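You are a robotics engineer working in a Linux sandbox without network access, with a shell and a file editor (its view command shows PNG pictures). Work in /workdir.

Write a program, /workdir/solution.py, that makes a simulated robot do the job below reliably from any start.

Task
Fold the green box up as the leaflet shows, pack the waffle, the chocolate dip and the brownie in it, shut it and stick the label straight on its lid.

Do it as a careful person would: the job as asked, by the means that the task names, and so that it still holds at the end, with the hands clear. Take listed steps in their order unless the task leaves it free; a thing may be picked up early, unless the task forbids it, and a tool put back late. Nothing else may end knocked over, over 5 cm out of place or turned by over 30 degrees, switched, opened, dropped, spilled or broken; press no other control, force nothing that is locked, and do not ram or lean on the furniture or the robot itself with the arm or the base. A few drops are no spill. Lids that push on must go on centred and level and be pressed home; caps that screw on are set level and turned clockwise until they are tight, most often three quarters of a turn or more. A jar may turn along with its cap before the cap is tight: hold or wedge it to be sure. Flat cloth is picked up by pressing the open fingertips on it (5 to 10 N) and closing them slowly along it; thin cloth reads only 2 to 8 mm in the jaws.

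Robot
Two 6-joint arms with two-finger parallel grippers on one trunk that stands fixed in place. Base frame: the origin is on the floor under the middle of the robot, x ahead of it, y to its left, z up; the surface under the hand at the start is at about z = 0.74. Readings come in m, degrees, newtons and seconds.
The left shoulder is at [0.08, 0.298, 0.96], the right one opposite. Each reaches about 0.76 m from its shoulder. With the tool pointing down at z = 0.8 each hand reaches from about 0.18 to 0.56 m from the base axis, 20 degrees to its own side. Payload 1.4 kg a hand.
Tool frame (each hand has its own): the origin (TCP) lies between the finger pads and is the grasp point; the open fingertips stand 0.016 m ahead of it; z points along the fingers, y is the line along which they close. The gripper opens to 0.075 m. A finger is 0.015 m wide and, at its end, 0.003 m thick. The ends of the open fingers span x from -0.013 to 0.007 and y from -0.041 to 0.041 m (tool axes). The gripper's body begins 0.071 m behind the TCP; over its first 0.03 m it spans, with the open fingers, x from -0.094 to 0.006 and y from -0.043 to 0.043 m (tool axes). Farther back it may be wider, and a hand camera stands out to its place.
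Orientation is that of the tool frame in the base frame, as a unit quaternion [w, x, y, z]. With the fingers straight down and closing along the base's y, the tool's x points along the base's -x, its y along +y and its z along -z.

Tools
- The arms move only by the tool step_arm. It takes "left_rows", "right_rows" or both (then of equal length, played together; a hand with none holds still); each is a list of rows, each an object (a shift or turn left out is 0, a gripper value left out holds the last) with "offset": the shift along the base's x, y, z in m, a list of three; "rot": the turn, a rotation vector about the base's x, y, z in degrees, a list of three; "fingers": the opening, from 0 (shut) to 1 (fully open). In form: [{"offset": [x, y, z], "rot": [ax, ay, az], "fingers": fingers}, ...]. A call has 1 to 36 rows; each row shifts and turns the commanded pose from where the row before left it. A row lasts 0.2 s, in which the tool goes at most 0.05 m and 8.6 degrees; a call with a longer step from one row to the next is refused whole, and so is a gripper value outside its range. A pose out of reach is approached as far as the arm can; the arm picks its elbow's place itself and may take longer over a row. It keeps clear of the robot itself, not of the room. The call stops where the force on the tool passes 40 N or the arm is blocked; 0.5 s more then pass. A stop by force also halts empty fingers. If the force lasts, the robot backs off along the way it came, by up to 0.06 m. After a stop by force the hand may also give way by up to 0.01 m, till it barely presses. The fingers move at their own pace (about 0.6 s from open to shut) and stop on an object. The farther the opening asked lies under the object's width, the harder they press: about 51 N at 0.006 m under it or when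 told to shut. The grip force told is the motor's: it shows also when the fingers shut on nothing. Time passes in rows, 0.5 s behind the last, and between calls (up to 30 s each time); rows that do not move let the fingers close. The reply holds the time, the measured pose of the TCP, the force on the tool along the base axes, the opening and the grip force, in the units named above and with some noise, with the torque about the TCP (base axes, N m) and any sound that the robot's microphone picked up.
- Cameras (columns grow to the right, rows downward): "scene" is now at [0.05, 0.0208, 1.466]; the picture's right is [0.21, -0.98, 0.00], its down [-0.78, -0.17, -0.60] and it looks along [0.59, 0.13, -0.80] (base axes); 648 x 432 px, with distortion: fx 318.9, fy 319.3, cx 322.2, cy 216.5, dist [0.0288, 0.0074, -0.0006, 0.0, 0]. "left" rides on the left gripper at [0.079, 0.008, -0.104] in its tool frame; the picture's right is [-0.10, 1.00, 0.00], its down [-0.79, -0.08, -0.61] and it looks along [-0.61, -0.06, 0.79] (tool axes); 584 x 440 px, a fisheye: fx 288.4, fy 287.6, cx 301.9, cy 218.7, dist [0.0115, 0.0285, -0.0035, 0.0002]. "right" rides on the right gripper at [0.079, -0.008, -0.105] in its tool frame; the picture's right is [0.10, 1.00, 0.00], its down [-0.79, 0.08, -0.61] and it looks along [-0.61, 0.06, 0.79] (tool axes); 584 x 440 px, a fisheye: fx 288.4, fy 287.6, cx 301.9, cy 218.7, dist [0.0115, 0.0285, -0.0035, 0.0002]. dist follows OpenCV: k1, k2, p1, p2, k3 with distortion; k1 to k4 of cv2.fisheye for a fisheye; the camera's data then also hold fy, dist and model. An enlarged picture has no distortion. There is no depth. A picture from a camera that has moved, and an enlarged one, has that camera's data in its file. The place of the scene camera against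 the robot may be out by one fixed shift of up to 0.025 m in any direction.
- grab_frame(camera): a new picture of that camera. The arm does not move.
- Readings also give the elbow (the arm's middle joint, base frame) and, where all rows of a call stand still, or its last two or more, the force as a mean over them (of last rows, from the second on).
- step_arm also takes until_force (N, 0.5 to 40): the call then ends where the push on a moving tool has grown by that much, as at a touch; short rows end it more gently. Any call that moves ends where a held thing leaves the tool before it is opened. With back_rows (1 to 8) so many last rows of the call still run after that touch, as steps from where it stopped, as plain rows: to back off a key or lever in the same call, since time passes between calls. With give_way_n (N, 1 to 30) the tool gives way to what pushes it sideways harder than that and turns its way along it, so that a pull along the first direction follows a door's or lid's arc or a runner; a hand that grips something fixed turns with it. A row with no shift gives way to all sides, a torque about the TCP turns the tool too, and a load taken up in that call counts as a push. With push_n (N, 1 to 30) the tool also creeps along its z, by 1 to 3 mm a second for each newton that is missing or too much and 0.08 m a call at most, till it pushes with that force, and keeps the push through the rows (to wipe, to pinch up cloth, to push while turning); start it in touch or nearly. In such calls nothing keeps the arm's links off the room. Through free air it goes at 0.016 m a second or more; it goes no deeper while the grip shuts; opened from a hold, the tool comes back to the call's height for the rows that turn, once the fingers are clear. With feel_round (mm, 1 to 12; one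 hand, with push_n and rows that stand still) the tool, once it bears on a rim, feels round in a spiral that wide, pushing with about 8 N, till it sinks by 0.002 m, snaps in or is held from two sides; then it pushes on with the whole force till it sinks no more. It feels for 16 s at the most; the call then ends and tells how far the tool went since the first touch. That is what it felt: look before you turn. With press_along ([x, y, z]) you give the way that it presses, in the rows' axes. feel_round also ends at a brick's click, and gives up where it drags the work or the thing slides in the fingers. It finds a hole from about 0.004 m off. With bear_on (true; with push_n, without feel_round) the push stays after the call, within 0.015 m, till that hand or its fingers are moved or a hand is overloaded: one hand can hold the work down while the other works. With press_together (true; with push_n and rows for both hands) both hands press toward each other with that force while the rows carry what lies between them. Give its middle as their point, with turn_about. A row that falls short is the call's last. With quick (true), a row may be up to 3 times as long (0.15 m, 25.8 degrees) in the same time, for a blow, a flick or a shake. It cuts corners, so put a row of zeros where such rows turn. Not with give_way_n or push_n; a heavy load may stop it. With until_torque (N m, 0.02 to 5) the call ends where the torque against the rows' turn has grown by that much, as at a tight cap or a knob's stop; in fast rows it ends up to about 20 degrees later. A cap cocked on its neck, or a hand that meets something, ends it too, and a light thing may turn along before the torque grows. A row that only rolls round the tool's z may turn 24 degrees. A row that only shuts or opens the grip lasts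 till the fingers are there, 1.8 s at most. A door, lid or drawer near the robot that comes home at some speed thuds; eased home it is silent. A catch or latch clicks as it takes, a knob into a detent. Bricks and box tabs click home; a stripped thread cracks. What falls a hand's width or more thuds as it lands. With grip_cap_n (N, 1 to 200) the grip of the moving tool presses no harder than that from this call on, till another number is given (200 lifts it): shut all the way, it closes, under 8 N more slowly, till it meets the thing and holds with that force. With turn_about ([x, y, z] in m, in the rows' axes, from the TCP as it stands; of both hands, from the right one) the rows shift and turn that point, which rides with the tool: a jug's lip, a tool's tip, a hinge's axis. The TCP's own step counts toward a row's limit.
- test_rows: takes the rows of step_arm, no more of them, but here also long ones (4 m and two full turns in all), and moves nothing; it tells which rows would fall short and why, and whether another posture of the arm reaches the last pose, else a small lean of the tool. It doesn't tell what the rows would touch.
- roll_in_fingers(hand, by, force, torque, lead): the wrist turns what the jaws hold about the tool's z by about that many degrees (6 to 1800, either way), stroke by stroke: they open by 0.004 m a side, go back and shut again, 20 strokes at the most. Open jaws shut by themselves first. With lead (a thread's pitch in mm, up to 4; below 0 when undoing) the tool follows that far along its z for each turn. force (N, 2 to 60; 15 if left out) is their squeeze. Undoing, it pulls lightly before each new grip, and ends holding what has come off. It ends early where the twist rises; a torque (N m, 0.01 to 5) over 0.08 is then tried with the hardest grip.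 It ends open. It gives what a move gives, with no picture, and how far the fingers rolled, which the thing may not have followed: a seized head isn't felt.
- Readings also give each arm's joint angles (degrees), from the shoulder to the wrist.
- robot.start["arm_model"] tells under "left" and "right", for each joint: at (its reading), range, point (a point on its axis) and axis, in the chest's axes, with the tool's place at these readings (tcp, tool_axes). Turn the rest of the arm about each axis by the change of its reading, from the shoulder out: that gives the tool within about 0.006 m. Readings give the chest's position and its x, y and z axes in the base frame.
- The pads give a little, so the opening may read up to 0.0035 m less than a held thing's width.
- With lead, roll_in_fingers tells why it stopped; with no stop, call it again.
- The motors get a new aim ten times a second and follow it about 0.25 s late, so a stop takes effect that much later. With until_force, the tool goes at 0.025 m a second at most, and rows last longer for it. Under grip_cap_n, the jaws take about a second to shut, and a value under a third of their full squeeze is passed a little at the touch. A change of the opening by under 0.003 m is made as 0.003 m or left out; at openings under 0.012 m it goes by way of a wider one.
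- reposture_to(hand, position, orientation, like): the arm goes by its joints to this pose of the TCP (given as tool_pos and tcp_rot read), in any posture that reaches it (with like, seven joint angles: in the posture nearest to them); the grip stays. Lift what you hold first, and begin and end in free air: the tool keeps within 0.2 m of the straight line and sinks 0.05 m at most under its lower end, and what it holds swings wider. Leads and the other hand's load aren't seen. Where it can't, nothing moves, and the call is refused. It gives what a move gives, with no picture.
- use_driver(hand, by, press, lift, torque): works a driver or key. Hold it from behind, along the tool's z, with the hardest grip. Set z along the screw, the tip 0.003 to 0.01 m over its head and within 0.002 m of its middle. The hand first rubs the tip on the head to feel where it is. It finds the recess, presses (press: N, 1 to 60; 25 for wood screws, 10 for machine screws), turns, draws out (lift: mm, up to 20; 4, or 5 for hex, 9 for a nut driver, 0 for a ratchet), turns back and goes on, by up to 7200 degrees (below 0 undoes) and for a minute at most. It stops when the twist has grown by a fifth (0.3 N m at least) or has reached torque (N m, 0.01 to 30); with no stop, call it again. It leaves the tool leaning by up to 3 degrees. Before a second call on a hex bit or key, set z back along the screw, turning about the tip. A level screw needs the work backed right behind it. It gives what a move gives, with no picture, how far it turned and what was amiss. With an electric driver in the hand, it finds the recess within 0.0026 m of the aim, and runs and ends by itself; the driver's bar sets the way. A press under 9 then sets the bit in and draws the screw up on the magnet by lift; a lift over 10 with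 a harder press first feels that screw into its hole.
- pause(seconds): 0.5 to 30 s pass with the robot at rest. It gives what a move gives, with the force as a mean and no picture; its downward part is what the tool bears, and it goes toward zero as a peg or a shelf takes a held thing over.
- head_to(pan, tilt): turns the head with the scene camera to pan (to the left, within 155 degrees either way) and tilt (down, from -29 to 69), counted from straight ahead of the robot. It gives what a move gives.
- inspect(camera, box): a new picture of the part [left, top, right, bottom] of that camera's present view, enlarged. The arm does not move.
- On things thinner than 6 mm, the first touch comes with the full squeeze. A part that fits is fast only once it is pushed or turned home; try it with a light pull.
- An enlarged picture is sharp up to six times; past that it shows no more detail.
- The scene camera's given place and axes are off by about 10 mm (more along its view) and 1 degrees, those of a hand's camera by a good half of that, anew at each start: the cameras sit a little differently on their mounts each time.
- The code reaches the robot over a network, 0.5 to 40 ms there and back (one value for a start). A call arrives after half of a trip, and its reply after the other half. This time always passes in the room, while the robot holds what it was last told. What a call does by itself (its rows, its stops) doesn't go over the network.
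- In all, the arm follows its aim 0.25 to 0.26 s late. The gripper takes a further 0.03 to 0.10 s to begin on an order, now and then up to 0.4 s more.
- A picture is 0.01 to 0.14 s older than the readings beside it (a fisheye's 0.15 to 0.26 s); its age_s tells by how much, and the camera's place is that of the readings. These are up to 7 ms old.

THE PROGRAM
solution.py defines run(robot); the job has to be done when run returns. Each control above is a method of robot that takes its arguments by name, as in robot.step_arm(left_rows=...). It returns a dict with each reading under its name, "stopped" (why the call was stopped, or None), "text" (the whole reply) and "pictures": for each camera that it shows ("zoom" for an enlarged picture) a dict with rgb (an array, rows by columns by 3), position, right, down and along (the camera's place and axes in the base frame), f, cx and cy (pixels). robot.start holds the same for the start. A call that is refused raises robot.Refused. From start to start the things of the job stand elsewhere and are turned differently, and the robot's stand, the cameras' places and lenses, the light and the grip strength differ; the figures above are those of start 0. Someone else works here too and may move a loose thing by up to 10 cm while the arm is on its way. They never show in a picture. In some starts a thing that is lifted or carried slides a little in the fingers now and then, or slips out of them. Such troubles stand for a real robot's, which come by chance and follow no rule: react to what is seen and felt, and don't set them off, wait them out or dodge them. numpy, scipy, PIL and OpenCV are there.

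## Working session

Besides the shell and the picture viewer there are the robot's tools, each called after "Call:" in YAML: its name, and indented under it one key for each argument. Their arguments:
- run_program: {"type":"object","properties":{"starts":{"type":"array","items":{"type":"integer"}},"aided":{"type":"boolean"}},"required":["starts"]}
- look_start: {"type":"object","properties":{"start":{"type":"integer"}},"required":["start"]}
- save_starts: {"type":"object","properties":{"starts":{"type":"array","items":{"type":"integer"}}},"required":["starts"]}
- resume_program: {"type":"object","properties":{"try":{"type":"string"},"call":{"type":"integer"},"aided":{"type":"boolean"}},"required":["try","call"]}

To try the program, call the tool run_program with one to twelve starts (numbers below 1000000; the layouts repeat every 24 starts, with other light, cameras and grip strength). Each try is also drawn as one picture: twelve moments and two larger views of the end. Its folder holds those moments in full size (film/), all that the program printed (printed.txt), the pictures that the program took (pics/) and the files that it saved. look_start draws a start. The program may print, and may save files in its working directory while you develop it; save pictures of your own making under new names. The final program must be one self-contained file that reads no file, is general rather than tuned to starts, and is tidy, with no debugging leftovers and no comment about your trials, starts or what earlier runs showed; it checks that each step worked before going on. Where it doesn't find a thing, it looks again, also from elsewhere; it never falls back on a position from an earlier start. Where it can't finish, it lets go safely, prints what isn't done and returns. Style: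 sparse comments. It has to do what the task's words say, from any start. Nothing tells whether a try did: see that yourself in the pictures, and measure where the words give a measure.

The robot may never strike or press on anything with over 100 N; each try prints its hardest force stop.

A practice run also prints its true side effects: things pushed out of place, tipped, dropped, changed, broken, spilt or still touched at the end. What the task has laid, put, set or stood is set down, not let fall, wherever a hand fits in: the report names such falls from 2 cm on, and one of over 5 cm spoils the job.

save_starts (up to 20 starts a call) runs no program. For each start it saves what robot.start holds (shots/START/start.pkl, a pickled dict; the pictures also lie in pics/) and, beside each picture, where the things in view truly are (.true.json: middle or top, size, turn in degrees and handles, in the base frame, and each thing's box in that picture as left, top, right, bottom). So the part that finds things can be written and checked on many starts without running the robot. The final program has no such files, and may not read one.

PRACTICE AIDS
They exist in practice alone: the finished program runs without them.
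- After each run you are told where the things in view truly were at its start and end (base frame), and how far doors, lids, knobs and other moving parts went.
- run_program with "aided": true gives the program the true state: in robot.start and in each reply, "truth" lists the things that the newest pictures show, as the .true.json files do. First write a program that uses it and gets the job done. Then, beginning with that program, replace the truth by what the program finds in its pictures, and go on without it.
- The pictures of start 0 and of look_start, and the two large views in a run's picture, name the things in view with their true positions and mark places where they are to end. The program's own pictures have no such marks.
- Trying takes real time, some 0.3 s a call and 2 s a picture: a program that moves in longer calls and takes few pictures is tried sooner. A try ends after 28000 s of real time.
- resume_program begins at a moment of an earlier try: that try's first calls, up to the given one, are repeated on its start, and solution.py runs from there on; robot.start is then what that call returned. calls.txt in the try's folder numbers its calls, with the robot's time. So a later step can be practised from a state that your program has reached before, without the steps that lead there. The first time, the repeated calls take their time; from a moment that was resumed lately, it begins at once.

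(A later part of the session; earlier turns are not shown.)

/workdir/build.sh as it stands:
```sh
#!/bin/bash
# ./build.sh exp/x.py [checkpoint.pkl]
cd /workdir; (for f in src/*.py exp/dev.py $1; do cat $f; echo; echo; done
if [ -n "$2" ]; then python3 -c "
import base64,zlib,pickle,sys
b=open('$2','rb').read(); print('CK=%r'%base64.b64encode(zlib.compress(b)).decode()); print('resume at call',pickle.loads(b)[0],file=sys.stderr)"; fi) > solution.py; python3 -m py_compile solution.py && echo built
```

```bash
cd /workdir && cat src/70_lid.py src/75_label.py exp/aid.py exp/dev.py; ./build.sh exp/aid.py
```

```text
# ---------------------------------------------------------------- shutting the lid

CLASP = 0.034


class Shutter(Folder):
    def hold_side(self, arm):
        if arm.load.any():
            return
        T = self.at((arm.side * 99.5, -22, 45), (0, tan(42), -1))
        self.approach(arm, T, 0.42, clear=0.1)
        self.grip(arm, 0.0, grip_cap_n=35)
        self.play({arm: [arm.T] * 4}, loads={arm: [0, 0, -16]})
        self.look()

    def swing_wing(self, arm):
        """Pinches a wing and turns it about its crease, which puts no load on the lid's hinge."""
        s, name = arm.side, "wing" + "LR"[arm.side > 0]

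        def pinch(w):
            return self.on_panel(name, {**self.angles, name: w}, (s * 121, 196, -0.8), (-s * tan(55), -1, 0), (s, 0, 0))

        first = self.angles[name]
        self.approach(arm, pinch(first) @ pose(mm(0, 0, -50)), 0.45, clear=0.19, tolerance=None)
        self.go({arm: pinch(first)}, step=0.012, tolerance=0.002)
        self.grip(arm, 0.0, grip_cap_n=35)
        self.trace("pinched", arm)
        self.go({arm: [pinch(w) for w in np.linspace(first, 105, 8)[1:]]}, turn=5)
        self.trace("swung", arm)
        self.go({arm: [pinch(w) for w in (90, 75, 60)]})
        self.grip(arm, 0.45, grip_cap_n=200)
        self.go({arm: arm.goal @ pose(mm(0, 0, -55))})

    def squeeze_wing(self, arm):
        """One finger pushes the wing past square; the jaws then press it flat on the lid."""
        s, holder, width = arm.side, self.other(arm), 0.068
        hold = holder.load.copy()
        lid = dict(self.angles)

        def jaws(u, ahead=-4):
            return self.on_panel("lid", lid, (s * u, 196, ahead), (-s * tan(55), -1, 0), (s, 0, 0))

        self.approach(arm, jaws(150), width / OPEN, clear=0.19, tolerance=0.002)
        for u, newtons in ((105, 1.5), (68, 2.5)):
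            push = self.force(-s * newtons, 0, 0)
            self.go({arm: jaws(u)}, step=0.008, loads={arm: push, holder: hold - 0.5 * push})
        self.trace("past", arm)
        self.go({arm: jaws(66, 4)}, step=0.004, loads={arm: np.zeros(3), holder: hold})
        self.grip(arm, 0.012 / OPEN, grip_cap_n=200)
        self.trace("squeezed", arm)
        self.grip(arm, 1.0)
        self.go({arm: [jaws(66, 32), jaws(150, 32)]}, step=0.012)

    def turn_box(self, arm, goal):
        """Slides the box to `goal` by the wall that this hand holds."""
        held = inv(self.B) @ arm.T
        self.play({arm: [arm.T] * 2}, loads={arm: [0, 0, -3]})
        self.go({arm: [B @ held for B in line(self.B, goal, 0.012, 5)]}, tolerance=0.003)
        self.B = arm.T @ inv(held)

    def swing_tuck(self, arm):
        def pinch(w):
            return self.on_panel("tuck", {**self.angles, "tuck": w}, (arm.side * 50, 286, -0.8), (-arm.side * tan(50), -1, 0), (arm.side, 0, 0))

        first = self.angles["tuck"]
        self.approach(arm, pinch(first) @ pose(mm(0, 0, -55)), 0.45, clear=0.2, tolerance=None)
        self.go({arm: pinch(first)}, step=0.012, tolerance=0.002)
        self.grip(arm, 0.0, grip_cap_n=35)
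        self.trace("pinched", arm)
        self.go({arm: [pinch(w) for w in np.linspace(first, 83, 8)[1:]]}, turn=5, loads={arm: self.force(0, 1, -2)})
        self.bear({arm: self.force(0, -0.5, -3)}, 2)
        self.trace("swung", arm)

    def astride(self, arm, lid, depth, roll, width, off=0):
        """Jaws across the lid's end, the rear fingertip on the lid; roll tips the hand back from the lid's plane."""
        s = arm.side
        hand = rx(-roll) @ np.array([[-s * tan(35), -1, 0], [s, 0, 0]]).T
        T = self.on_panel("lid", {**self.angles, "lid": lid}, (s * 20, 249.1 - depth, -CARD * 1000 - off), *hand.T)
        return T @ pose([0, width / 2 * np.sign(T[:3, 1] @ self.force(0, -1, -0.5)), 0])

    def clasp_lid(self, arm):
        """Takes the bent tuck flap over from the other hand, pushes it down and squeezes it toward the lid."""
        other, width = self.other(arm), 0.053
        lid = np.degrees((61.6 - 37 - 1000 * apply(inv(self.B) @ other.T, TIP)[1]) / 119.4)
        self.approach(arm, self.astride(arm, lid, -15, 0, width, 7), width / OPEN, clear=0.25, tolerance=0.002)
        self.go({arm: self.astride(arm, lid, -2, 0, width, 7)}, step=0.004)
        self.bear({arm: [0, 0, -4], other: np.zeros(3)}, 3)
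        self.grip(other, 0.4, grip_cap_n=200)
        self.go({other: [shifted(other.goal, self.force(other.side * u, -v, 0)) for u, v in ((0.03, 0.012), (0.08, 0.015))]})
        self.trace("handed", arm)
        for depth, width, off in ((9, width, 7), (20, width, 7), (22, 0.044, 2), (24, CLASP, 0)):
            path = line(arm.goal, self.astride(arm, lid, depth, 0, width, off), 0.004)
            self.play({arm: path + path[-1:]}, width / OPEN)
            self.trace("before", arm)
            self.insist(arm, 0.005, 16)
            self.trace("clasped %s" % np.round(self.B[:3, :3].T @ arm.load, 1), arm)
        if arm.lag[2] < -0.009:
            raise Stopped("the jaws have not got over the tuck flap")

    def lower_lid(self, arm):
        """Swings the clasped lid down, then rolls the hand over the rear fingertip so that the flap opens inside the box."""
        width = CLASP
        for lid, newtons in ((15, 6), (30, 4.5), (45, 2.5), (64, 1)):
            self.go({arm: self.astride(arm, lid, 24, 0, width)}, turn=4, loads={arm: [0, 0, -newtons]})
            self.trace("lid %d" % lid, arm)
        for lid, roll, wider, newtons in ((69, 20, 0.04, 3), (72, 42, 0.046, 4), (77, 70, 0.05, 5), (88, 88, 0.04, 7)):
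            path = line(arm.goal, self.astride(arm, lid, 22, roll, wider), 0.005, 4)
            self.play({arm: path}, np.linspace(width, wider, len(path) + 1)[1:] / OPEN, {arm: [0, 0, -newtons]})
            width = wider
            self.trace("roll %d" % lid, arm)
        self.let_go(arm, 0.06)

    def press_lid(self, arm):
        def tip(lid):
            return self.at(self.spot("lid", (arm.side * 30, 228, -1.6), lid=lid, back=90), (-arm.side * 0.3, 0.15, -1))

        first = min(self.angles["lid"], 88)
        self.approach(arm, raised(tip(first), 0.008), 0.0, clear=0.16, tolerance=0.002)
        self.go({arm: [tip(lid) for lid in np.linspace(first, 91, 4)]}, step=0.005, loads={arm: [0, 0, -2]})
        self.bear({arm: [0, 0, -12]})
        self.trace("pressed", arm)
        self.let_go(arm, 0.06)
# ---------------------------------------------------------------- the label
# The label's frame lies in its middle, with y from the free end toward the feeder.

LABEL = mm(60, 90, 0)
LID_TOP = 0.068
STICK_AT = pose([0.02, 0, LID_TOP])
FINGER_BACKS = np.array([(x, s * (3 + b / 4), 16 - b) for s in (-1, 1) for b in range(0, 88, 6) for x in (7, -1 - 0.9 * b)]
                        + [(x, s * 43, z) for s in (-1, 1) for x in range(-94, 7, 20) for z in (-71, -101)]) / 1000


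def nip(style, v, z):
    """Jaws across the label's faces: tilted about its width by one angle, and turned in that plane by the other."""
    tilt, turn, side = style
    along = rx(-tilt) @ rz(turn) @ [0, 1, 0]
    return tool(mm(turn / 6, v, z), along, side * np.cross(rx(-tilt)[:, 2], along))


def laying_height(style):
    """How near the lid the fingertips can come before another part of the hand meets the box, in mm."""
    P = apply(STICK_AT @ nip(style, -26, 0), FINGER_BACKS)
    over = (np.abs(P[:, 0]) < 0.11) & (np.abs(P[:, 1]) < 0.068)
    return max(20, 1000 * (LID_TOP - P[over, 2].min()) + 4)


class Labeller(Shutter):
    def label_plan(self, B):
        """An arm, and a pinch that it can make both at the feeder and on the lid of a box at B; None if there is none."""
        def room(arm, style):
            low, take = laying_height(style), self.label @ nip(style, -33, 2)
            poses = [take, take @ pose(mm(0, 0, -30)), self.label @ nip(style, -10, 75)]
            poses += [B @ STICK_AT @ nip(style, *p) for p in ((-12, 70), (-26, low), (-55, low + 8))]
            least = 12
            for T in poses:
                least = min(least, arm.comfort(T)[1])
                if least < -4:
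                    return -1000
            return least - 0.6 * low - 0.7 * abs(style[0] - 38)

        styles = [(tilt, turn, side) for tilt in (35, 42, 50, 60) for turn in range(-75, 61, 15) for side in (1, -1)]
        rating, arm, style = max(((room(arm, style), arm, style) for arm in self.arms for style in styles), key=lambda r: r[0])
        return (arm, style) if rating > -500 else None

    def peel_label(self, arm, style):
        self.approach(arm, self.label @ nip(style, -33, 2) @ pose(mm(0, 0, -30)), 0.35, clear=0.12, tolerance=0.003)
        before = self.label
        if not self.look_at_label(arm) or gap(before, self.label)[0] > 0.01:
            return False
        self.go({arm: self.label @ nip(style, -33, 2)}, step=0.006, tolerance=0.001)
        self.grip(arm, 0.0, grip_cap_n=20)
        self.go({arm: [self.label @ nip(style, v, z) for v, z in ((-31, 12), (-26, 25), (-18, 45), (-10, 75))]}, step=0.006)
        return True

    def lay_label(self, arm, style):
        """Touches the far end down, unrolls the label toward the front and draws the fingers off its end."""
        low, F = laying_height(style), self.B @ STICK_AT
        free = 0.078 * np.array(polar(style[0] + 5, 1000))

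        def tip(z):
            return F @ nip(style, np.interp(z, [10, free[1] - 10, free[1]], [-33, 38 - free[0], 45 - free[0]]), z)

        self.approach(arm, tip(free[1] + 12), None, clear=0.12, tolerance=0.001)
        self.trace("over", arm)
        self.go({arm: [tip(z) for z in np.linspace(free[1], low, 6)]}, step=0.004)
        self.trace("laid", arm)
        self.play({arm: [raised(tip(low), 0.003)] * 3}, 0.13, grip_cap_n=200)
        self.go({arm: F @ nip(style, -58, low + 8)}, step=0.004)
        self.trace("off", arm)
        self.go({arm: raised(arm.goal, 0.05)})

    def rub_label(self):
        arm = self.right
        for u, v in ((0, 30), (0, 0), (-15, -33), (15, -33)):
            T = self.label @ tool(mm(u, v, 0), (-0.3, 0.15, -1), (0, -1, 0))
            self.approach(arm, raised(T, 0.004), 0.0, clear=LID_TOP + 0.03, tolerance=None)
            self.go({arm: T}, step=0.004, loads={arm: [0, 0, -3]})
            self.bear({arm: [0, 0, -7]}, 3)
            self.let_go(arm, 0.025)
EDGE=[.22,.21,.29,.2,.29,.29,.2,.29,.27,.3,.21,.27,.32,.36,.25,.26,.25,.28,.27,.3,.27,.37,.26,.29]
LAY=[(.43,.09),(.41,.06),(.40,-.06),(.32,0),(.47,-.07),(.42,.04),(.46,.21),(.42,.12),(.39,-.04),(.40,-.03),(.47,.07),(.45,-.02),(.42,-.10),(.55,.03),(.50,-.05),(.46,-.04),(.48,.03),(.48,-.02),(.40,.07),(.46,-.08),(.41,.04),(.44,-.03),(.46,-.01),(.54,-.01)]
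STEPS='calibrate survey choose_place arrange fold_left fold_right lock_sides turn_for_packing pack_food fold_wings shut_lid stick_label'.split()
TALL=[[-200,-160,0],[200,-160,0],[-190,130,260],[190,130,260]]
def things_line():
    return ' '.join('%s%s,%.0f,t%s'%(k[0],np.round(np.array(t['centre'])*1000).astype(int).tolist(),t['yaw'],t['tilt']) for k,t in Dev.truth.items() if k in ('waffle','brownie','chocolate dip','label'))
def record(j,view,tag):
    Dev.k=getattr(Dev,'k',0)+1
    d=dict(tag=tag,rgb=cv2.imencode('.png',view.rgb)[1],view={k:getattr(view,k) for k in ('T','f','c','model','dist','size')},B=j.B,angles=dict(j.angles),truth=Dev.truth,known=dict(Dev.known),call=Dev.n,toff=j.toff,arms=[(a.T,a.width,a.chain.frames(a.q)[1]) for a in j.arms],before=getattr(j,'before',None))
    pickle.dump(d,open('v%03d_%03d.pkl'%(Dev.n,Dev.k),'wb'))
class Aided(Job):
    def trace(j,tag='',arm=None):
        note(tag,things_line() if tag.split(' ')[0] in 'gripped set touch pulled over laid off'.split() or tag=='pushed' else truth_line(),arm_line(j,[arm]) if arm else '')
    def trace_route(j,arm,n,spare,rooms):
        if n or spare<0: note('route',arm.hand,'via',n,'spare %.0f'%(spare*1000),'least %.0f'%(rooms.min()*1000))
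    def mark(j,name): ckpt(j,name)
    def sync(j):
        for n in CREASES: j.angles.setdefault(n,0.0)
        j.before=(j.B,dict(j.angles))
        if not hasattr(j,'toff'):
            j.toff=j.B@inv(true_B()); note('toff',j.toff[:3,3]*1000)
            j.table_front=EDGE[int(np.argmin(np.linalg.norm(np.array(LAY)-Dev.truth['green box']['centre'][:2],axis=1)))]; j.table_left=0.58
        if 'green box' in Dev.truth: j.B=j.toff@true_B()
        for k,n in NAMES.items():
            if k in Dev.known: j.angles[n]=Dev.known[k]['now']
        for s_,side,c in ((-1,'left','L'),(1,'right','R')):
            if side+' outer wall' not in Dev.truth:
                for k,r in ((' wall top',0.068),(' inner wall',0.0748)):
                    if side+k in Dev.truth:
                        x,y,z=apply(inv(j.B)@j.toff,Dev.truth[side+k]['pivot']); j.angles['outer'+c]=np.degrees(np.arctan2(z+0.0008,s_*x-0.1033)); break
    def look(j,*creases):
        P=np.concatenate([apply(T,PANELS[n][3]) for n,T in panel_poses(j.B,j.angles).items()]+[apply(j.B,mm(*TALL)*[1,1,0.6])])
        v=j.zoom(P,8); j.sync(); record(j,v,'look '+' '.join(creases)); note('look',*creases,np.round(j.B[:2,3]*1000),'%.0f'%yaw_of(j.B),' '.join('%s=%.0f%s'%(SHORT[k],j.angles[n],'' if k in Dev.truth else '?') for k,n in NAMES.items() if abs(j.angles[n])>0.6)); Dev.last=v
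    look_flat=look
    def things(j):
        for k in FOOD:
            if k in Dev.truth:
                t=Dev.truth[k]; F=j.toff@pose([*t['centre'][:2],TABLE],rz(t['yaw'])); F[2,3]=TABLE
                if k in j.food and abs(wrap(yaw_of(F)-yaw_of(j.food[k])))>90: F=F@pose(R=rz(180))
                j.food[k]=F
                if distance(j.B,mm(200,120),F[None,:3,3])[0]<0 and j.angles['outerL']>80: j.food.pop(k)
        if 'label' in Dev.truth: t=Dev.truth['label']; j.label=j.toff@pose(t['centre'],rz(t['yaw']))
        if 'label feeder' in Dev.truth: t=Dev.truth['label feeder']; j.feeder=j.toff@pose([*t['centre'][:2],TABLE],rz(t['yaw']))
    def survey(j):
        if not hasattr(j,'food'): j.food={}
        v=j.scene(); j.sync(); j.things(); record(j,v,'survey'); note('survey',things_line())
    def look_closely(j,name):
        v=j.hand_view(j.left); j.things(); record(j,v,'close '+name); return True
    def look_at_label(j,arm):
        v=j.hand_view(arm); j.things(); record(j,v,'close label'); return True
def experiment(j):
    j.attempt=0
    try:
        for name in STEPS[STEPS.index(globals().get('FROM','calibrate')):STEPS.index(globals().get('TO','stick_label'))+1]:
            note('==',name); getattr(j,name)(); ckpt(j,name)
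    except Trouble as e: note('TROUBLE',e,traceback.format_exc().splitlines()[-7::2][:3])
    snap(j,'end',TALL,arms=[])
import pickle, base64, os, traceback, time, zlib
np.set_printoptions(linewidth=200, suppress=True, precision=1)
LOG = open('log.txt', 'w')
def note(*a):
    print('[%d]' % Dev.n, *[np.round(x, 2) if isinstance(x, (float, np.floating, np.ndarray)) else x for x in a], file=LOG, flush=True)
def moved(r):
    new={t['name'].replace('green box ', ''): t for t in r.get('truth',[])}
    return ' '.join('%s=%.0f'%(SHORT[k],t['now']) for k,t in new.items() if k in SHORT and k in Dev.truth and abs(t['now']-Dev.truth[k]['now'])>0.7)
class Dev:
    n = 0
    moves = []
    job = None
    truth = {}
    known = {}
    def __init__(self, robot): self.r = robot; self.start = robot.start; self.Refused = robot.Refused
    def __getattr__(self, name):
        def call(**k):
            Dev.n += 1
            r = getattr(self.r, name)(**k)
            if r.get('stopped'): note('STOPPED', r['stopped'])
            extra = [l for l in r['text'].splitlines() if not l.startswith(('t:', 'left_', 'right_', 'chest', 'head pan', 'left joints', 'right joints', 'stops so far', 'stopped in'))]
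            if name == 'step_arm' and extra: note('TEXT', extra)
            if name == 'step_arm' and Dev.job is not None:
                for a in Dev.job.arms:
                    if a.hand + '_rows' in k: Dev.moves.append((a.hand, a.told.copy(), read_pose(r, a.hand), read_joints(r, a.hand), r[a.hand + '_wrist_force'], r[a.hand + '_ft_torque'], a.aim.copy(), a.way.copy(), Dev.n, a.goal.copy(), a.strain.copy(), r[a.hand + '_grip_width'], moved(r)))
            if 'truth' in r: Dev.truth = {t['name'].replace('green box ', ''): t for t in r['truth']}; Dev.known.update({k: dict(t, call=Dev.n) for k, t in Dev.truth.items()})
            return r
        return call
def ckpt(job, name):
    r = job.robot; job.robot = None; job.reply = None
    w = job.wide; keep = {k: w.__dict__.pop(k) for k in ('rgb', 'smooth', 'light', 'green', 'greenness') if k in w.__dict__}
    d = dict(job.__dict__); d['arms'] = [dict(a.__dict__, chain=a.chain.__dict__) for a in job.arms]; d.pop('left'); d.pop('right'); d['wide'] = dict(w.__dict__)
    pickle.dump((Dev.n, d), open('ck_%s.pkl' % name, 'wb')); job.robot = r; w.__dict__.update(keep)
    note('CKPT', name, 'call', Dev.n)
def restore(cls, robot, blob):
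    Dev.n, d = pickle.loads(blob)
    job = cls.__new__(cls); job.__dict__.update(d); job.robot = robot; job.clicks = 0
    def mk(c, dd):
        o = c.__new__(c); o.__dict__.update(dd); return o
    job.arms = [mk(Arm, dict(dict(load=np.zeros(3), strain=np.zeros(6), contact=TIP), **dict(a, chain=mk(Chain, a['chain'])))) for a in d['arms']]; job.left, job.right = job.arms; job.wide = mk(View, d['wide'])
    return job
SHORT = {'front wall': 'F', 'back wall': 'B', 'lid': 'lid', 'tuck flap': 'tuck'}
for s_ in ('left', 'right'):
    for a_, b_ in (('front ear', 'fe'), ('back ear', 'be'), ('outer wall', 'o'), ('wall top', 't'), ('inner wall', 'i'), ('lid wing', 'w')): SHORT[s_ + ' ' + a_] = b_ + s_[0].upper()
SHOW = []
def truth_line():
    t = Dev.truth
    if 'green box' not in t: return ''
    b = t['green box']
    return 'box %s %.0f tilt %s | ' % (b['centre'], b['yaw'], b['tilt']) + ' '.join('%s=%.0f' % (SHORT[k], t[k]['now']) for k in SHORT if k in t and abs(t[k]['now'])>0.5 and (SHORT[k] in SHOW or not SHOW))
def arm_line(job, arms=None):
    return ' '.join('%s tip %s err %s F %s w%.0f' % (a.hand[0], np.round(apply(inv(job.B) @ a.T, TIP) * 1000, 1), np.round(job.B[:3, :3].T @ (apply(a.T, TIP) - apply(a.goal, TIP)) * 1000, 1), np.round(job.B[:3, :3].T @ a.force), a.width * 1000) for a in (job.arms if arms is None else arms))
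SNAPS = []
def snap(job, name, pts=None, cam=None, arms=None):
    if cam: v = job.hand_view(cam)
    else: v = job.zoom(apply(job.B, (np.array([[-200, -130, 0], [200, -130, 0], [-200, 150, 150], [200, 150, 150]]) if pts is None else np.array(pts)) / 1000))
    im = cv2.resize(v.rgb[:, :, ::-1], (648, 436)); im = (255 * (im / 255.) ** 0.7).astype(np.uint8)
    cv2.putText(im, name, (5, 20), 0, 0.7, (0, 255, 255), 2); SNAPS.append(im)
    note(name, truth_line(), arm_line(job, arms))
    return v
def sheet():
    for k in range(0, len(SNAPS), 9):
        ims = SNAPS[k:k + 9]; ims = ims + [np.zeros_like(ims[0])] * (-len(ims) % 3)
        g = np.vstack([np.hstack(ims[i:i + 3]) for i in range(0, len(ims), 3)])
        cv2.imwrite('sheet%d.jpg' % (k // 9), cv2.resize(g, None, fx=0.8, fy=0.8, interpolation=cv2.INTER_AREA))
def run(robot):
    robot = Dev(robot); cls = globals().get('Aided', Job)
    try:
        job = restore(cls, robot, zlib.decompress(base64.b64decode(CK))) if 'CK' in globals() else cls(robot)
        Dev.job = job
        experiment(job)
    except Exception:
        note(traceback.format_exc())
    try: ckpt(job, 'end')
    except Exception: pass
    sheet(); pickle.dump(Dev.moves, open('moves.pkl', 'wb'))
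def closeup(job, arm, name, point, half=22):
    v = View(job.robot.start['pictures'][arm.hand]) if False else None
    if not hasattr(job, 'fish'):
        w = job.hand_view(arm); job.fish = dict(f=w.f, c=w.c, model=w.model, dist=w.dist)
    w = View.__new__(View); w.__dict__.update(job.fish)
    p = w.project(np.array([point]), arm.mount)[0]
    r = job.robot.inspect(camera=arm.hand, box=[int(p[0] - half * 1.5), int(p[1] - half), int(p[0] + half * 1.5), int(p[1] + half)])
    im = cv2.resize(np.asarray(r['pictures']['zoom']['rgb'])[:, :, ::-1], (648, 436)); im = (255 * (im / 255.) ** 0.6).astype(np.uint8)
    cv2.putText(im, name, (5, 20), 0, 0.7, (0, 255, 255), 2); SNAPS.append(im)
NAMES = {'front wall': 'front', 'back wall': 'back', 'lid': 'lid', 'tuck flap': 'tuck'}
for s_, c_ in (('left', 'L'), ('right', 'R')):
    for a_, b_ in (('front ear', 'fear'), ('back ear', 'bear'), ('outer wall', 'outer'), ('wall top', 'top'), ('inner wall', 'inner'), ('lid wing', 'wing')): NAMES[s_ + ' ' + a_] = b_ + c_
def true_B():
    t = Dev.truth; b = t['green box']
    P, Q = [(0, 0)], [b['centre'][:2]]
    for k, p in (('front wall', (0, -61.6)), ('back wall', (0, 61.6)), ('left outer wall', (-103.3, 0)), ('right outer wall', (103.3, 0))):
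        if k in t: P.append(p); Q.append(t[k]['pivot'][:2])
    P, Q = np.array(P) / 1000, np.array(Q)
    f = least_squares(lambda x: np.r_[((P @ rz(x[2])[:2, :2].T + x[:2] - Q) * 1000).ravel(), wrap(x[2] - b['yaw'])], [*b['centre'][:2], b['yaw']]).x
    return pose([f[0], f[1], TABLE + CARD], rz(f[2]))
def tlook(j, tag='', arms=None, pic=None):
    """dev: pose and angles from the truth"""
    if pic is None: j.scene()
    else: snap(j, tag, pic, arms=arms or [])
    if not hasattr(j, 'toff'): j.toff = j.B @ inv(true_B()); note('toff', j.toff[:3, 3] * 1000)
    if 'green box' in Dev.truth: j.B = j.toff @ true_B()
    for k, n in NAMES.items():
        if k in Dev.truth: j.angles[n] = Dev.truth[k]['now']
    if pic is None: note(tag, truth_line(), arm_line(j, arms) if arms else '')
built
```

Call:
run_program:
  starts: [0,2,6,9,13,19]
  aided: true

```text
start 0: the program ran to its end; ended at 802 s after 458 calls; force stops 0; side effects: none; picture: runs/078_start0/film.png
truly, at the start (base frame, m): green box middle [0.432, 0.085, 0.741], turned -76.0 degrees; waffle middle [0.457, 0.403, 0.749], turned 129.0 degrees; green box inside top [0.435, 0.086, 0.743], turned -76.0 degrees; chocolate dip middle [0.32, 0.573, 0.748], turned -28.0 degrees; brownie middle [0.336, 0.398, 0.748], turned 170.0 degrees; label middle [0.402, -0.283, 0.815], turned -84.0 degrees; label feeder middle [0.439, -0.279, 0.777], turned -84.0 degrees; green box left inner wall middle [0.379, 0.29, 0.741], turned to 0.0 degrees (shut 90.0, open 0.0); green box left front ear middle [0.309, 0.185, 0.741], turned to -0.0 degrees (shut 90.0, open 0.0); green box left wall top middle [0.388, 0.255, 0.741], turned to 0.0 degrees (shut 90.0, open 0.0); green box left outer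 wall middle [0.397, 0.219, 0.741], turned to 0.0 degrees (shut 90.0, open 0.0); green box left back ear middle [0.491, 0.233, 0.741], turned to 0.0 degrees (shut 90.0, open 0.0); green box front wall middle [0.339, 0.062, 0.741], turned to 0.0 degrees (shut 90.0, open 0.0); green box right inner wall middle [0.485, -0.119, 0.741], turned to 0.0 degrees (shut 90.0, open 0.0); green box back wall middle [0.524, 0.109, 0.741], turned to -0.0 degrees (shut 90.0, open 0.0); green box right front ear middle [0.372, -0.062, 0.741], turned to -0.0 degrees (shut 90.0, open 0.0)
truly, at the end (base frame, m): green box middle [0.532, -0.1, 0.741], turned -84.0 degrees; waffle middle [0.562, -0.086, 0.752], turned 97.0 degrees; green box inside top [0.536, -0.1, 0.743], turned -84.0 degrees; chocolate dip middle [0.32, 0.573, 0.748], turned -28.0 degrees; brownie middle [0.336, 0.398, 0.748], turned 170.0 degrees; label middle [0.402, -0.283, 0.815], turned -84.0 degrees; green box lid middle [0.593, -0.094, 0.869], turned to -0.2 degrees (shut 90.0, open 0.0); green box left wall top middle [0.522, 0.0, 0.81], turned to 80.7 degrees (shut 90.0, open 0.0); green box tuck flap middle [0.594, -0.094, 0.96], turned to -0.2 degrees (shut 90.0, open 0.0); green box left lid wing middle [0.582, 0.023, 0.87], turned to 0.0 degrees (shut 90.0, open 0.0); green box back wall middle [0.593, -0.094, 0.776], turned to 90.1 degrees (shut 90.0, open 0.0); green box left inner wall middle [0.523, -0.004, 0.777], turned to 98.7 degrees (shut 90.0, open 0.0); green box front wall middle [0.471, -0.106, 0.775], turned to 89.9 degrees (shut 90.0, open 0.0); green box left outer wall middle [0.522, 0.003, 0.776], turned to 89.7 degrees (shut 90.0, open 0.0); green box left front ear middle [0.489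, -0.004, 0.774], turned to 89.6 degrees (shut 90.0, open 0.0); green box right wall top middle [0.542, -0.2, 0.81], turned to 88.3 degrees (shut 90.0, open 0.0)
truly, parts that move: green box left inner wall turns from 90 (shut) to 0 (open) degrees: 0 at the start, 0 to 116.2 on the way, 98.7 at the end; green box left front ear turns from 90 (shut) to 0 (open) degrees: -0 at the start, -78.9 to 172 on the way, 89.6 at the end; green box left wall top turns from 90 (shut) to 0 (open) degrees: 0 at the start, -0.2 to 84.2 on the way, 80.7 at the end; green box left outer wall turns from 90 (shut) to 0 (open) degrees: 0 at the start, -0.1 to 90.5 on the way, 89.7 at the end; green box left back ear turns from 90 (shut) to 0 (open) degrees: 0 at the start, 0 to 172 on the way, 89.6 at the end; green box front wall turns from 90 (shut) to 0 (open) degrees: 0 at the start, 0 to 162 on the way, 89.9 at the end; green box right inner wall turns from 90 (shut) to 0 (open) degrees: 0 at the start, 0 to 111 on the way, 91.1 at the end; green box back wall turns from 90 (shut) to 0 (open) degrees: -0 at the start, -0 to 90.9 on the way, 90.1 at the end

start 2: the program ran to its end; ended at 547 s after 332 calls; force stops 0; side effects: waffle box left front ear is still touched; picture: runs/078_start2/film.png
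truly, at the start (base frame, m): green box middle [0.404, -0.057, 0.741], turned -89.0 degrees; waffle middle [0.737, 0.215, 0.749], turned 39.0 degrees; green box inside top [0.408, -0.057, 0.743], turned -89.0 degrees; chocolate dip middle [0.379, 0.241, 0.748], turned -14.0 degrees; brownie middle [0.619, 0.247, 0.748], turned 58.0 degrees; label middle [0.387, -0.423, 0.815], turned -121.0 degrees; green box right front ear middle [0.312, -0.186, 0.741], turned to -0.0 degrees (shut 90.0, open 0.0); green box right outer wall middle [0.406, -0.194, 0.741], turned to 0.0 degrees (shut 90.0, open 0.0); green box right wall top middle [0.407, -0.232, 0.741], turned to 0.0 degrees (shut 90.0, open 0.0); green box right inner wall middle [0.407, -0.268, 0.741], turned to 0.0 degrees (shut 90.0, open 0.0); green box front wall middle [0.309, -0.058, 0.741], turned to 0.0 degrees (shut 90.0, open 0.0); green box right back ear middle [0.5, -0.183, 0.741], turned to 0.0 degrees (shut 90.0, open 0.0); green box back wall middle [0.5, -0.055, 0.741], turned to -0.0 degrees (shut 90.0, open 0.0); green box right lid wing middle [0.596, -0.171, 0.741], turned to 0.0 degrees (shut 90.0, open 0.0); green box left front ear middle [0.308, 0.069, 0.741], turned to -0.0 degrees (shut 90.0, open 0.0); label feeder middle [0.42, -0.442, 0.777], turned -121.0 degrees
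truly, at the end (base frame, m): green box middle [0.407, 0.037, 0.744], turned -98.0 degrees; waffle middle [0.554, 0.363, 0.749], turned 38.0 degrees; green box inside top [0.411, 0.036, 0.746], turned -98.0 degrees; chocolate dip middle [0.371, 0.347, 0.748], turned -14.0 degrees; brownie middle [0.434, 0.426, 0.748], turned 58.0 degrees; label middle [0.387, -0.423, 0.815], turned -121.0 degrees; green box front wall middle [0.348, 0.045, 0.781], turned to 91.5 degrees (shut 90.0, open 0.0); green box left front ear middle [0.389, 0.142, 0.778], turned to 87.1 degrees (shut 90.0, open 0.0); green box right front ear middle [0.362, -0.057, 0.778], turned to 91.1 degrees (shut 90.0, open 0.0); green box left outer wall middle [0.426, 0.169, 0.761], turned to 28.8 degrees (shut 90.0, open 0.0); green box back wall middle [0.5, 0.024, 0.751], turned to 19.5 degrees (shut 90.0, open 0.0); green box left back ear middle [0.504, 0.122, 0.777], turned to 94.7 degrees (shut 90.0, open 0.0); green box right back ear middle [0.477, -0.071, 0.777], turned to 95.1 degrees (shut 90.0, open 0.0); green box right outer wall middle [0.389, -0.097, 0.757], turned to 22.6 degrees (shut 90.0, open 0.0); green box left wall top middle [0.431, 0.2, 0.78], turned to 28.2 degrees (shut 90.0, open 0.0); green box right wall top middle [0.385, -0.13, 0.773], turned to 25.6 degrees (shut 90.0, open 0.0)
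truly, parts that move: green box right front ear turns from 90 (shut) to 0 (open) degrees: -0 at the start, -78.9 to 172 on the way, 91.1 at the end; green box right outer wall turns from 90 (shut) to 0 (open) degrees: 0 at the start, 0 to 23.3 on the way, 22.6 at the end; green box right wall top turns from 90 (shut) to 0 (open) degrees: 0 at the start, 0 to 55 on the way, 25.6 at the end; green box right inner wall turns from 90 (shut) to 0 (open) degrees: 0 at the start, 0 to 17.6 on the way, 4.7 at the end; green box front wall turns from 90 (shut) to 0 (open) degrees: 0 at the start, 0 to 162.1 on the way, 91.5 at the end; green box right back ear turns from 90 (shut) to 0 (open) degrees: 0 at the start, 0 to 172 on the way, 95.1 at the end; green box back wall turns from 90 (shut) to 0 (open) degrees: -0 at the start, -0 to 58.6 on the way, 19.5 at the end; green box right lid wing turns from 90 (shut) to 0 (open) degrees: 0 at the start, 0 to 0.8 on the way, 0.7 at the end

start 6: the program ran to its end; ended at 601 s after 332 calls; force stops 0; side effects: waffle box right back ear is still touched; picture: runs/078_start6/film.png
truly, at the start (base frame, m): green box middle [0.464, 0.207, 0.741], turned 160.0 degrees; waffle middle [0.487, 0.477, 0.749], turned 83.0 degrees; green box inside top [0.463, 0.203, 0.743], turned 160.0 degrees; chocolate dip middle [0.34, 0.428, 0.748], turned -86.0 degrees; brownie middle [0.276, 0.526, 0.748], turned -27.0 degrees; label middle [0.31, -0.199, 0.815], turned -95.0 degrees; green box right lid wing middle [0.289, 0.069, 0.741], turned to 0.0 degrees (shut 90.0, open 0.0); green box lid middle [0.399, 0.029, 0.741], turned to -0.0 degrees (shut 90.0, open 0.0); green box right back ear middle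 [0.312, 0.162, 0.741], turned to 0.0 degrees (shut 90.0, open 0.0); green box tuck flap middle [0.368, -0.056, 0.741], turned to -0.0 degrees (shut 90.0, open 0.0); green box back wall middle [0.432, 0.117, 0.741], turned to -0.0 degrees (shut 90.0, open 0.0); green box right outer wall middle [0.335, 0.254, 0.741], turned to 0.0 degrees (shut 90.0, open 0.0); label feeder middle [0.348, -0.202, 0.777], turned -95.0 degrees; green box right wall top middle [0.3, 0.267, 0.741], turned to 0.0 degrees (shut 90.0, open 0.0); green box right inner wall middle [0.266, 0.28, 0.741], turned to 0.0 degrees (shut 90.0, open 0.0); green box left lid wing middle [0.509, -0.012, 0.741], turned to 0.0 degrees (shut 90.0, open 0.0)
truly, at the end (base frame, m): green box middle [0.436, 0.129, 0.742], turned -104.0 degrees; waffle middle [0.487, 0.477, 0.749], turned 83.0 degrees; green box inside top [0.44, 0.128, 0.743], turned -104.0 degrees; chocolate dip middle [0.34, 0.428, 0.748], turned -86.0 degrees; brownie middle [0.276, 0.526, 0.748], turned -27.0 degrees; label middle [0.31, -0.199, 0.815], turned -95.0 degrees; green box right back ear middle [0.443, 0.022, 0.774], turned to 85.6 degrees (shut 90.0, open 0.0); green box right front ear middle [0.366, 0.035, 0.78], turned to 71.6 degrees (shut 90.0, open 0.0); green box right outer wall middle [0.402, -0.004, 0.748], turned to 10.3 degrees (shut 90.0, open 0.0); green box right wall top middle [0.393, -0.039, 0.756], turned to 22.4 degrees (shut 90.0, open 0.0); green box right inner wall middle [0.386, -0.067, 0.778], turned to 6.1 degrees (shut 90.0, open 0.0); green box right lid wing middle [0.473, -0.002, 0.87], turned to 0.7 degrees (shut 90.0, open 0.0); green box back wall middle [0.495, 0.114, 0.776], turned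 to 90.4 degrees (shut 90.0, open 0.0); green box front wall middle [0.368, 0.146, 0.774], turned to 75.4 degrees (shut 90.0, open 0.0); green box lid middle [0.502, 0.112, 0.869], turned to -7.8 degrees (shut 90.0, open 0.0); green box left back ear middle [0.492, 0.216, 0.774], turned to 94.0 degrees (shut 90.0, open 0.0)
truly, parts that move: green box right lid wing turns from 90 (shut) to 0 (open) degrees: 0 at the start, 0 to 0.7 on the way, 0.7 at the end; green box lid turns from 90 (shut) to 0 (open) degrees: -0 at the start, -11.4 to -0 on the way, -7.8 at the end; green box right back ear turns from 90 (shut) to 0 (open) degrees: 0 at the start, 0 to 172 on the way, 85.6 at the end; green box tuck flap turns from 90 (shut) to 0 (open) degrees: -0 at the start, -0 to 0.1 on the way, 0 at the end; green box back wall turns from 90 (shut) to 0 (open) degrees: -0 at the start, -0 to 91.6 on the way, 90.4 at the end; green box right outer wall turns from 90 (shut) to 0 (open) degrees: 0 at the start, 0 to 70.5 on the way, 10.3 at the end; green box right wall top turns from 90 (shut) to 0 (open) degrees: 0 at the start, -0.2 to 49.5 on the way, 22.4 at the end; green box right inner wall turns from 90 (shut) to 0 (open) degrees: 0 at the start, 0 to 18.1 on the way, 6.1 at the end

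start 9: the program ran to its end; ended at 548 s after 312 calls; force stops 0; side effects: waffle box right back ear is still touched; picture: runs/078_start9/film.png
truly, at the start (base frame, m): green box middle [0.397, -0.025, 0.741], turned -87.0 degrees; waffle middle [0.607, 0.253, 0.749], turned -78.0 degrees; green box inside top [0.401, -0.025, 0.743], turned -87.0 degrees; chocolate dip middle [0.5, 0.401, 0.748], turned 154.0 degrees; brownie middle [0.375, 0.326, 0.748], turned -4.0 degrees; label middle [0.546, -0.444, 0.815], turned -97.0 degrees; green box right front ear middle [0.31, -0.158, 0.741], turned to -0.0 degrees (shut 90.0, open 0.0); green box front wall middle [0.301, -0.031, 0.741], turned to 0.0 degrees (shut 90.0, open 0.0); green box right outer wall middle [0.405, -0.163, 0.741], turned to 0.0 degrees (shut 90.0, open 0.0); green box right wall top middle [0.407, -0.2, 0.741], turned to 0.0 degrees (shut 90.0, open 0.0); green box right inner wall middle [0.409, -0.237, 0.741], turned to 0.0 degrees (shut 90.0, open 0.0); green box right back ear middle [0.498, -0.147, 0.741], turned to 0.0 degrees (shut 90.0, open 0.0); green box back wall middle [0.492, -0.02, 0.741], turned to -0.0 degrees (shut 90.0, open 0.0); green box left front ear middle [0.295, 0.096, 0.741], turned to -0.0 degrees (shut 90.0, open 0.0); green box left outer wall middle [0.389, 0.112, 0.741], turned to 0.0 degrees (shut 90.0, open 0.0); green box left wall top middle [0.386, 0.149, 0.741], turned to 0.0 degrees (shut 90.0, open 0.0)
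truly, at the end (base frame, m): green box middle [0.413, 0.026, 0.743], turned -85.0 degrees; waffle middle [0.581, 0.301, 0.749], turned -78.0 degrees; green box inside top [0.417, 0.026, 0.745], turned -85.0 degrees; chocolate dip middle [0.5, 0.401, 0.748], turned 154.0 degrees; brownie middle [0.375, 0.326, 0.748], turned -4.0 degrees; label middle [0.546, -0.444, 0.815], turned -97.0 degrees; green box right back ear middle [0.456, -0.064, 0.777], turned to 104.2 degrees (shut 90.0, open 0.0); green box right front ear middle [0.385, -0.078, 0.776], turned to 87.9 degrees (shut 90.0, open 0.0); green box right outer wall middle [0.423, -0.106, 0.761], turned to 32.0 degrees (shut 90.0, open 0.0); green box right wall top middle [0.426, -0.137, 0.782], turned to 23.0 degrees (shut 90.0, open 0.0); green box right inner wall middle [0.426, -0.155, 0.814], turned to 5.2 degrees (shut 90.0, open 0.0); green box back wall middle [0.474, 0.031, 0.779], turned to 88.0 degrees (shut 90.0, open 0.0); green box right lid wing middle [0.485, -0.086, 0.873], turned to 0.7 degrees (shut 90.0, open 0.0); green box front wall middle [0.349, 0.02, 0.775], turned to 87.6 degrees (shut 90.0, open 0.0); green box lid middle [0.475, 0.031, 0.872], turned to 0.4 degrees (shut 90.0, open 0.0); green box left back ear middle [0.438, 0.129, 0.777], turned to 88.8 degrees (shut 90.0, open 0.0)
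truly, parts that move: green box right front ear turns from 90 (shut) to 0 (open) degrees: -0 at the start, -78.9 to 172 on the way, 87.9 at the end; green box front wall turns from 90 (shut) to 0 (open) degrees: 0 at the start, 0 to 162.1 on the way, 87.6 at the end; green box right outer wall turns from 90 (shut) to 0 (open) degrees: 0 at the start, 0 to 71.4 on the way, 32 at the end; green box right wall top turns from 90 (shut) to 0 (open) degrees: 0 at the start, 0 to 49 on the way, 23 at the end; green box right inner wall turns from 90 (shut) to 0 (open) degrees: 0 at the start, 0 to 17.8 on the way, 5.2 at the end; green box right back ear turns from 90 (shut) to 0 (open) degrees: 0 at the start, 0 to 172 on the way, 104.2 at the end; green box back wall turns from 90 (shut) to 0 (open) degrees: -0 at the start, -0 to 91.9 on the way, 88 at the end; green box left front ear turns from 90 (shut) to 0 (open) degrees: -0 at the start, -78.9 to 172 on the way, 88.7 at the end

start 13: the program ran to its end; ended at 862 s after 499 calls; force stops 0; side effects: waffle box right back ear is still touched; waffle box right front ear is still touched; picture: runs/078_start13/film.png
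truly, at the start (base frame, m): green box middle [0.551, 0.025, 0.741], turned 59.0 degrees; waffle middle [0.537, 0.402, 0.749], turned -91.0 degrees; green box inside top [0.547, 0.027, 0.743], turned 59.0 degrees; chocolate dip middle [0.41, 0.321, 0.748], turned 25.0 degrees; label middle [0.44, -0.296, 0.815], turned -92.0 degrees; green box tuck flap middle [0.311, 0.169, 0.741], turned to -0.0 degrees (shut 90.0, open 0.0); green box lid middle [0.388, 0.123, 0.741], turned to -0.0 degrees (shut 90.0, open 0.0); green box right lid wing middle [0.449, 0.223, 0.741], turned to 0.0 degrees (shut 90.0, open 0.0); green box left lid wing middle [0.327, 0.022, 0.741], turned to 0.0 degrees (shut 90.0, open 0.0); green box left back ear middle [0.404, -0.036, 0.741], turned to 0.0 degrees (shut 90.0, open 0.0); green box back wall middle [0.469, 0.074, 0.741], turned to -0.0 degrees (shut 90.0, open 0.0); green box right back ear middle [0.536, 0.183, 0.741], turned to 0.0 degrees (shut 90.0, open 0.0); green box left inner wall middle [0.441, -0.156, 0.741], turned to 0.0 degrees (shut 90.0, open 0.0); green box left wall top middle [0.46, -0.125, 0.741], turned to 0.0 degrees (shut 90.0, open 0.0); green box left outer wall middle [0.479, -0.093, 0.741], turned to 0.0 degrees (shut 90.0, open 0.0); green box right outer wall middle [0.622, 0.142, 0.741], turned to 0.0 degrees (shut 90.0, open 0.0)
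truly, at the end (base frame, m): green box middle [0.439, 0.065, 0.742], turned -108.0 degrees; waffle middle [0.529, 0.431, 0.749], turned -89.0 degrees; green box inside top [0.443, 0.064, 0.743], turned -108.0 degrees; chocolate dip middle [0.424, 0.381, 0.748], turned 26.0 degrees; brownie middle [0.587, 0.301, 0.748], turned -5.0 degrees; green box right front ear middle [0.367, -0.023, 0.779], turned to 76.4 degrees (shut 90.0, open 0.0); green box right outer wall middle [0.398, -0.062, 0.757], turned to 26.3 degrees (shut 90.0, open 0.0); green box right wall top middle [0.388, -0.093, 0.774], turned to 23.2 degrees (shut 90.0, open 0.0); green box right inner wall middle [0.381, -0.114, 0.804], turned to 4.9 degrees (shut 90.0, open 0.0); green box right lid wing middle [0.458, -0.064, 0.87], turned to 0.7 degrees (shut 90.0, open 0.0); green box back wall middle [0.496, 0.047, 0.776], turned to 92.2 degrees (shut 90.0, open 0.0); green box front wall middle [0.375, 0.086, 0.775], turned to 79.1 degrees (shut 90.0, open 0.0); green box lid middle [0.494, 0.047, 0.869], turned to -1.3 degrees (shut 90.0, open 0.0); green box left back ear middle [0.501, 0.151, 0.773], turned to 89.3 degrees (shut 90.0, open 0.0); green box tuck flap middle [0.493, 0.048, 0.96], turned to 0.1 degrees (shut 90.0, open 0.0); green box left front ear middle [0.433, 0.181, 0.779], turned to 71.9 degrees (shut 90.0, open 0.0)
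truly, parts that move: green box tuck flap turns from 90 (shut) to 0 (open) degrees: -0 at the start, -0 to 0.1 on the way, 0.1 at the end; green box lid turns from 90 (shut) to 0 (open) degrees: -0 at the start, -1.5 to -0 on the way, -1.3 at the end; green box right lid wing turns from 90 (shut) to 0 (open) degrees: 0 at the start, 0 to 0.8 on the way, 0.7 at the end; green box left lid wing turns from 90 (shut) to 0 (open) degrees: 0 at the start, -4.2 to 0.1 on the way, -3 at the end; green box left back ear turns from 90 (shut) to 0 (open) degrees: 0 at the start, 0 to 172 on the way, 89.3 at the end; green box back wall turns from 90 (shut) to 0 (open) degrees: -0 at the start, -0 to 92.2 on the way, 92.2 at the end; green box right back ear turns from 90 (shut) to 0 (open) degrees: 0 at the start, 0 to 172 on the way, 90.6 at the end; green box left inner wall turns from 90 (shut) to 0 (open) degrees: 0 at the start, 0 to 129.1 on the way, 74.7 at the end

start 19: the program ran to its end; ended at 624 s after 369 calls; force stops 1, the hardest at 40 N; side effects: none; picture: runs/078_start19/film.png
truly, at the start (base frame, m): green box middle [0.455, -0.081, 0.741], turned -119.0 degrees; waffle middle [0.627, 0.272, 0.749], turned 133.0 degrees; green box inside top [0.458, -0.083, 0.743], turned -119.0 degrees; chocolate dip middle [0.495, 0.284, 0.748], turned 61.0 degrees; brownie middle [0.396, 0.412, 0.748], turned 42.0 degrees; label middle [0.522, -0.446, 0.815], turned -98.0 degrees; green box right front ear middle [0.311, -0.147, 0.741], turned to -0.0 degrees (shut 90.0, open 0.0); green box front wall middle [0.372, -0.035, 0.741], turned to 0.0 degrees (shut 90.0, open 0.0); green box right outer wall middle [0.389, -0.201,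 0.741], turned to 0.0 degrees (shut 90.0, open 0.0); green box right wall top middle [0.37, -0.234, 0.741], turned to 0.0 degrees (shut 90.0, open 0.0); green box right inner wall middle [0.353, -0.266, 0.741], turned to 0.0 degrees (shut 90.0, open 0.0); green box left front ear middle [0.434, 0.076, 0.741], turned to -0.0 degrees (shut 90.0, open 0.0); green box right back ear middle [0.476, -0.238, 0.741], turned to 0.0 degrees (shut 90.0, open 0.0); green box back wall middle [0.539, -0.127, 0.741], turned to -0.0 degrees (shut 90.0, open 0.0); green box left outer wall middle [0.521, 0.039, 0.741], turned to 0.0 degrees (shut 90.0, open 0.0); green box left wall top middle [0.539, 0.072, 0.741], turned to 0.0 degrees (shut 90.0, open 0.0)
truly, at the end (base frame, m): green box middle [0.4, 0.038, 0.76], turned -102.0 degrees; waffle middle [0.581, 0.291, 0.749], turned 133.0 degrees; green box inside top [0.404, 0.037, 0.76], turned -102.0 degrees; chocolate dip middle [0.477, 0.373, 0.748], turned 61.0 degrees; brownie middle [0.396, 0.412, 0.748], turned 42.0 degrees; label middle [0.522, -0.446, 0.815], turned -98.0 degrees; label feeder middle [0.56, -0.452, 0.777], turned -98.0 degrees; green box left inner wall middle [0.459, 0.209, 0.828], turned to 3.5 degrees (shut 90.0, open 0.0); green box right inner wall middle [0.379, -0.146, 0.823], turned to 5.9 degrees (shut 90.0, open 0.0); green box left wall top middle [0.446, 0.195, 0.797], turned to 28.5 degrees (shut 90.0, open 0.0); green box left front ear middle [0.398, 0.142, 0.803], turned to 87.7 degrees (shut 90.0, open 0.0); green box right wall top middle [0.374, -0.126, 0.792], turned to 27.3 degrees (shut 90.0, open 0.0); green box left outer wall middle [0.433, 0.167, 0.777], turned to 31.8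 degrees (shut 90.0, open 0.0)
truly, parts that move: green box right front ear turns from 90 (shut) to 0 (open) degrees: -0 at the start, -78.9 to 172 on the way, 91.9 at the end; green box front wall turns from 90 (shut) to 0 (open) degrees: 0 at the start, 0 to 162.1 on the way, 86.9 at the end; green box right outer wall turns from 90 (shut) to 0 (open) degrees: 0 at the start, -0.1 to 71.1 on the way, 27.3 at the end; green box right wall top turns from 90 (shut) to 0 (open) degrees: 0 at the start, -0.2 to 55.8 on the way, 27.3 at the end; green box right inner wall turns from 90 (shut) to 0 (open) degrees: 0 at the start, 0 to 17.8 on the way, 5.9 at the end; green box left front ear turns from 90 (shut) to 0 (open) degrees: -0 at the start, -78.9 to 172 on the way, 87.7 at the end; green box right back ear turns from 90 (shut) to 0 (open) degrees: 0 at the start, 0 to 172 on the way, 97.2 at the end; green box back wall turns from 90 (shut) to 0 (open) degrees: -0 at the start, -0 to 55.3 on the way, 18.3 at the end
```

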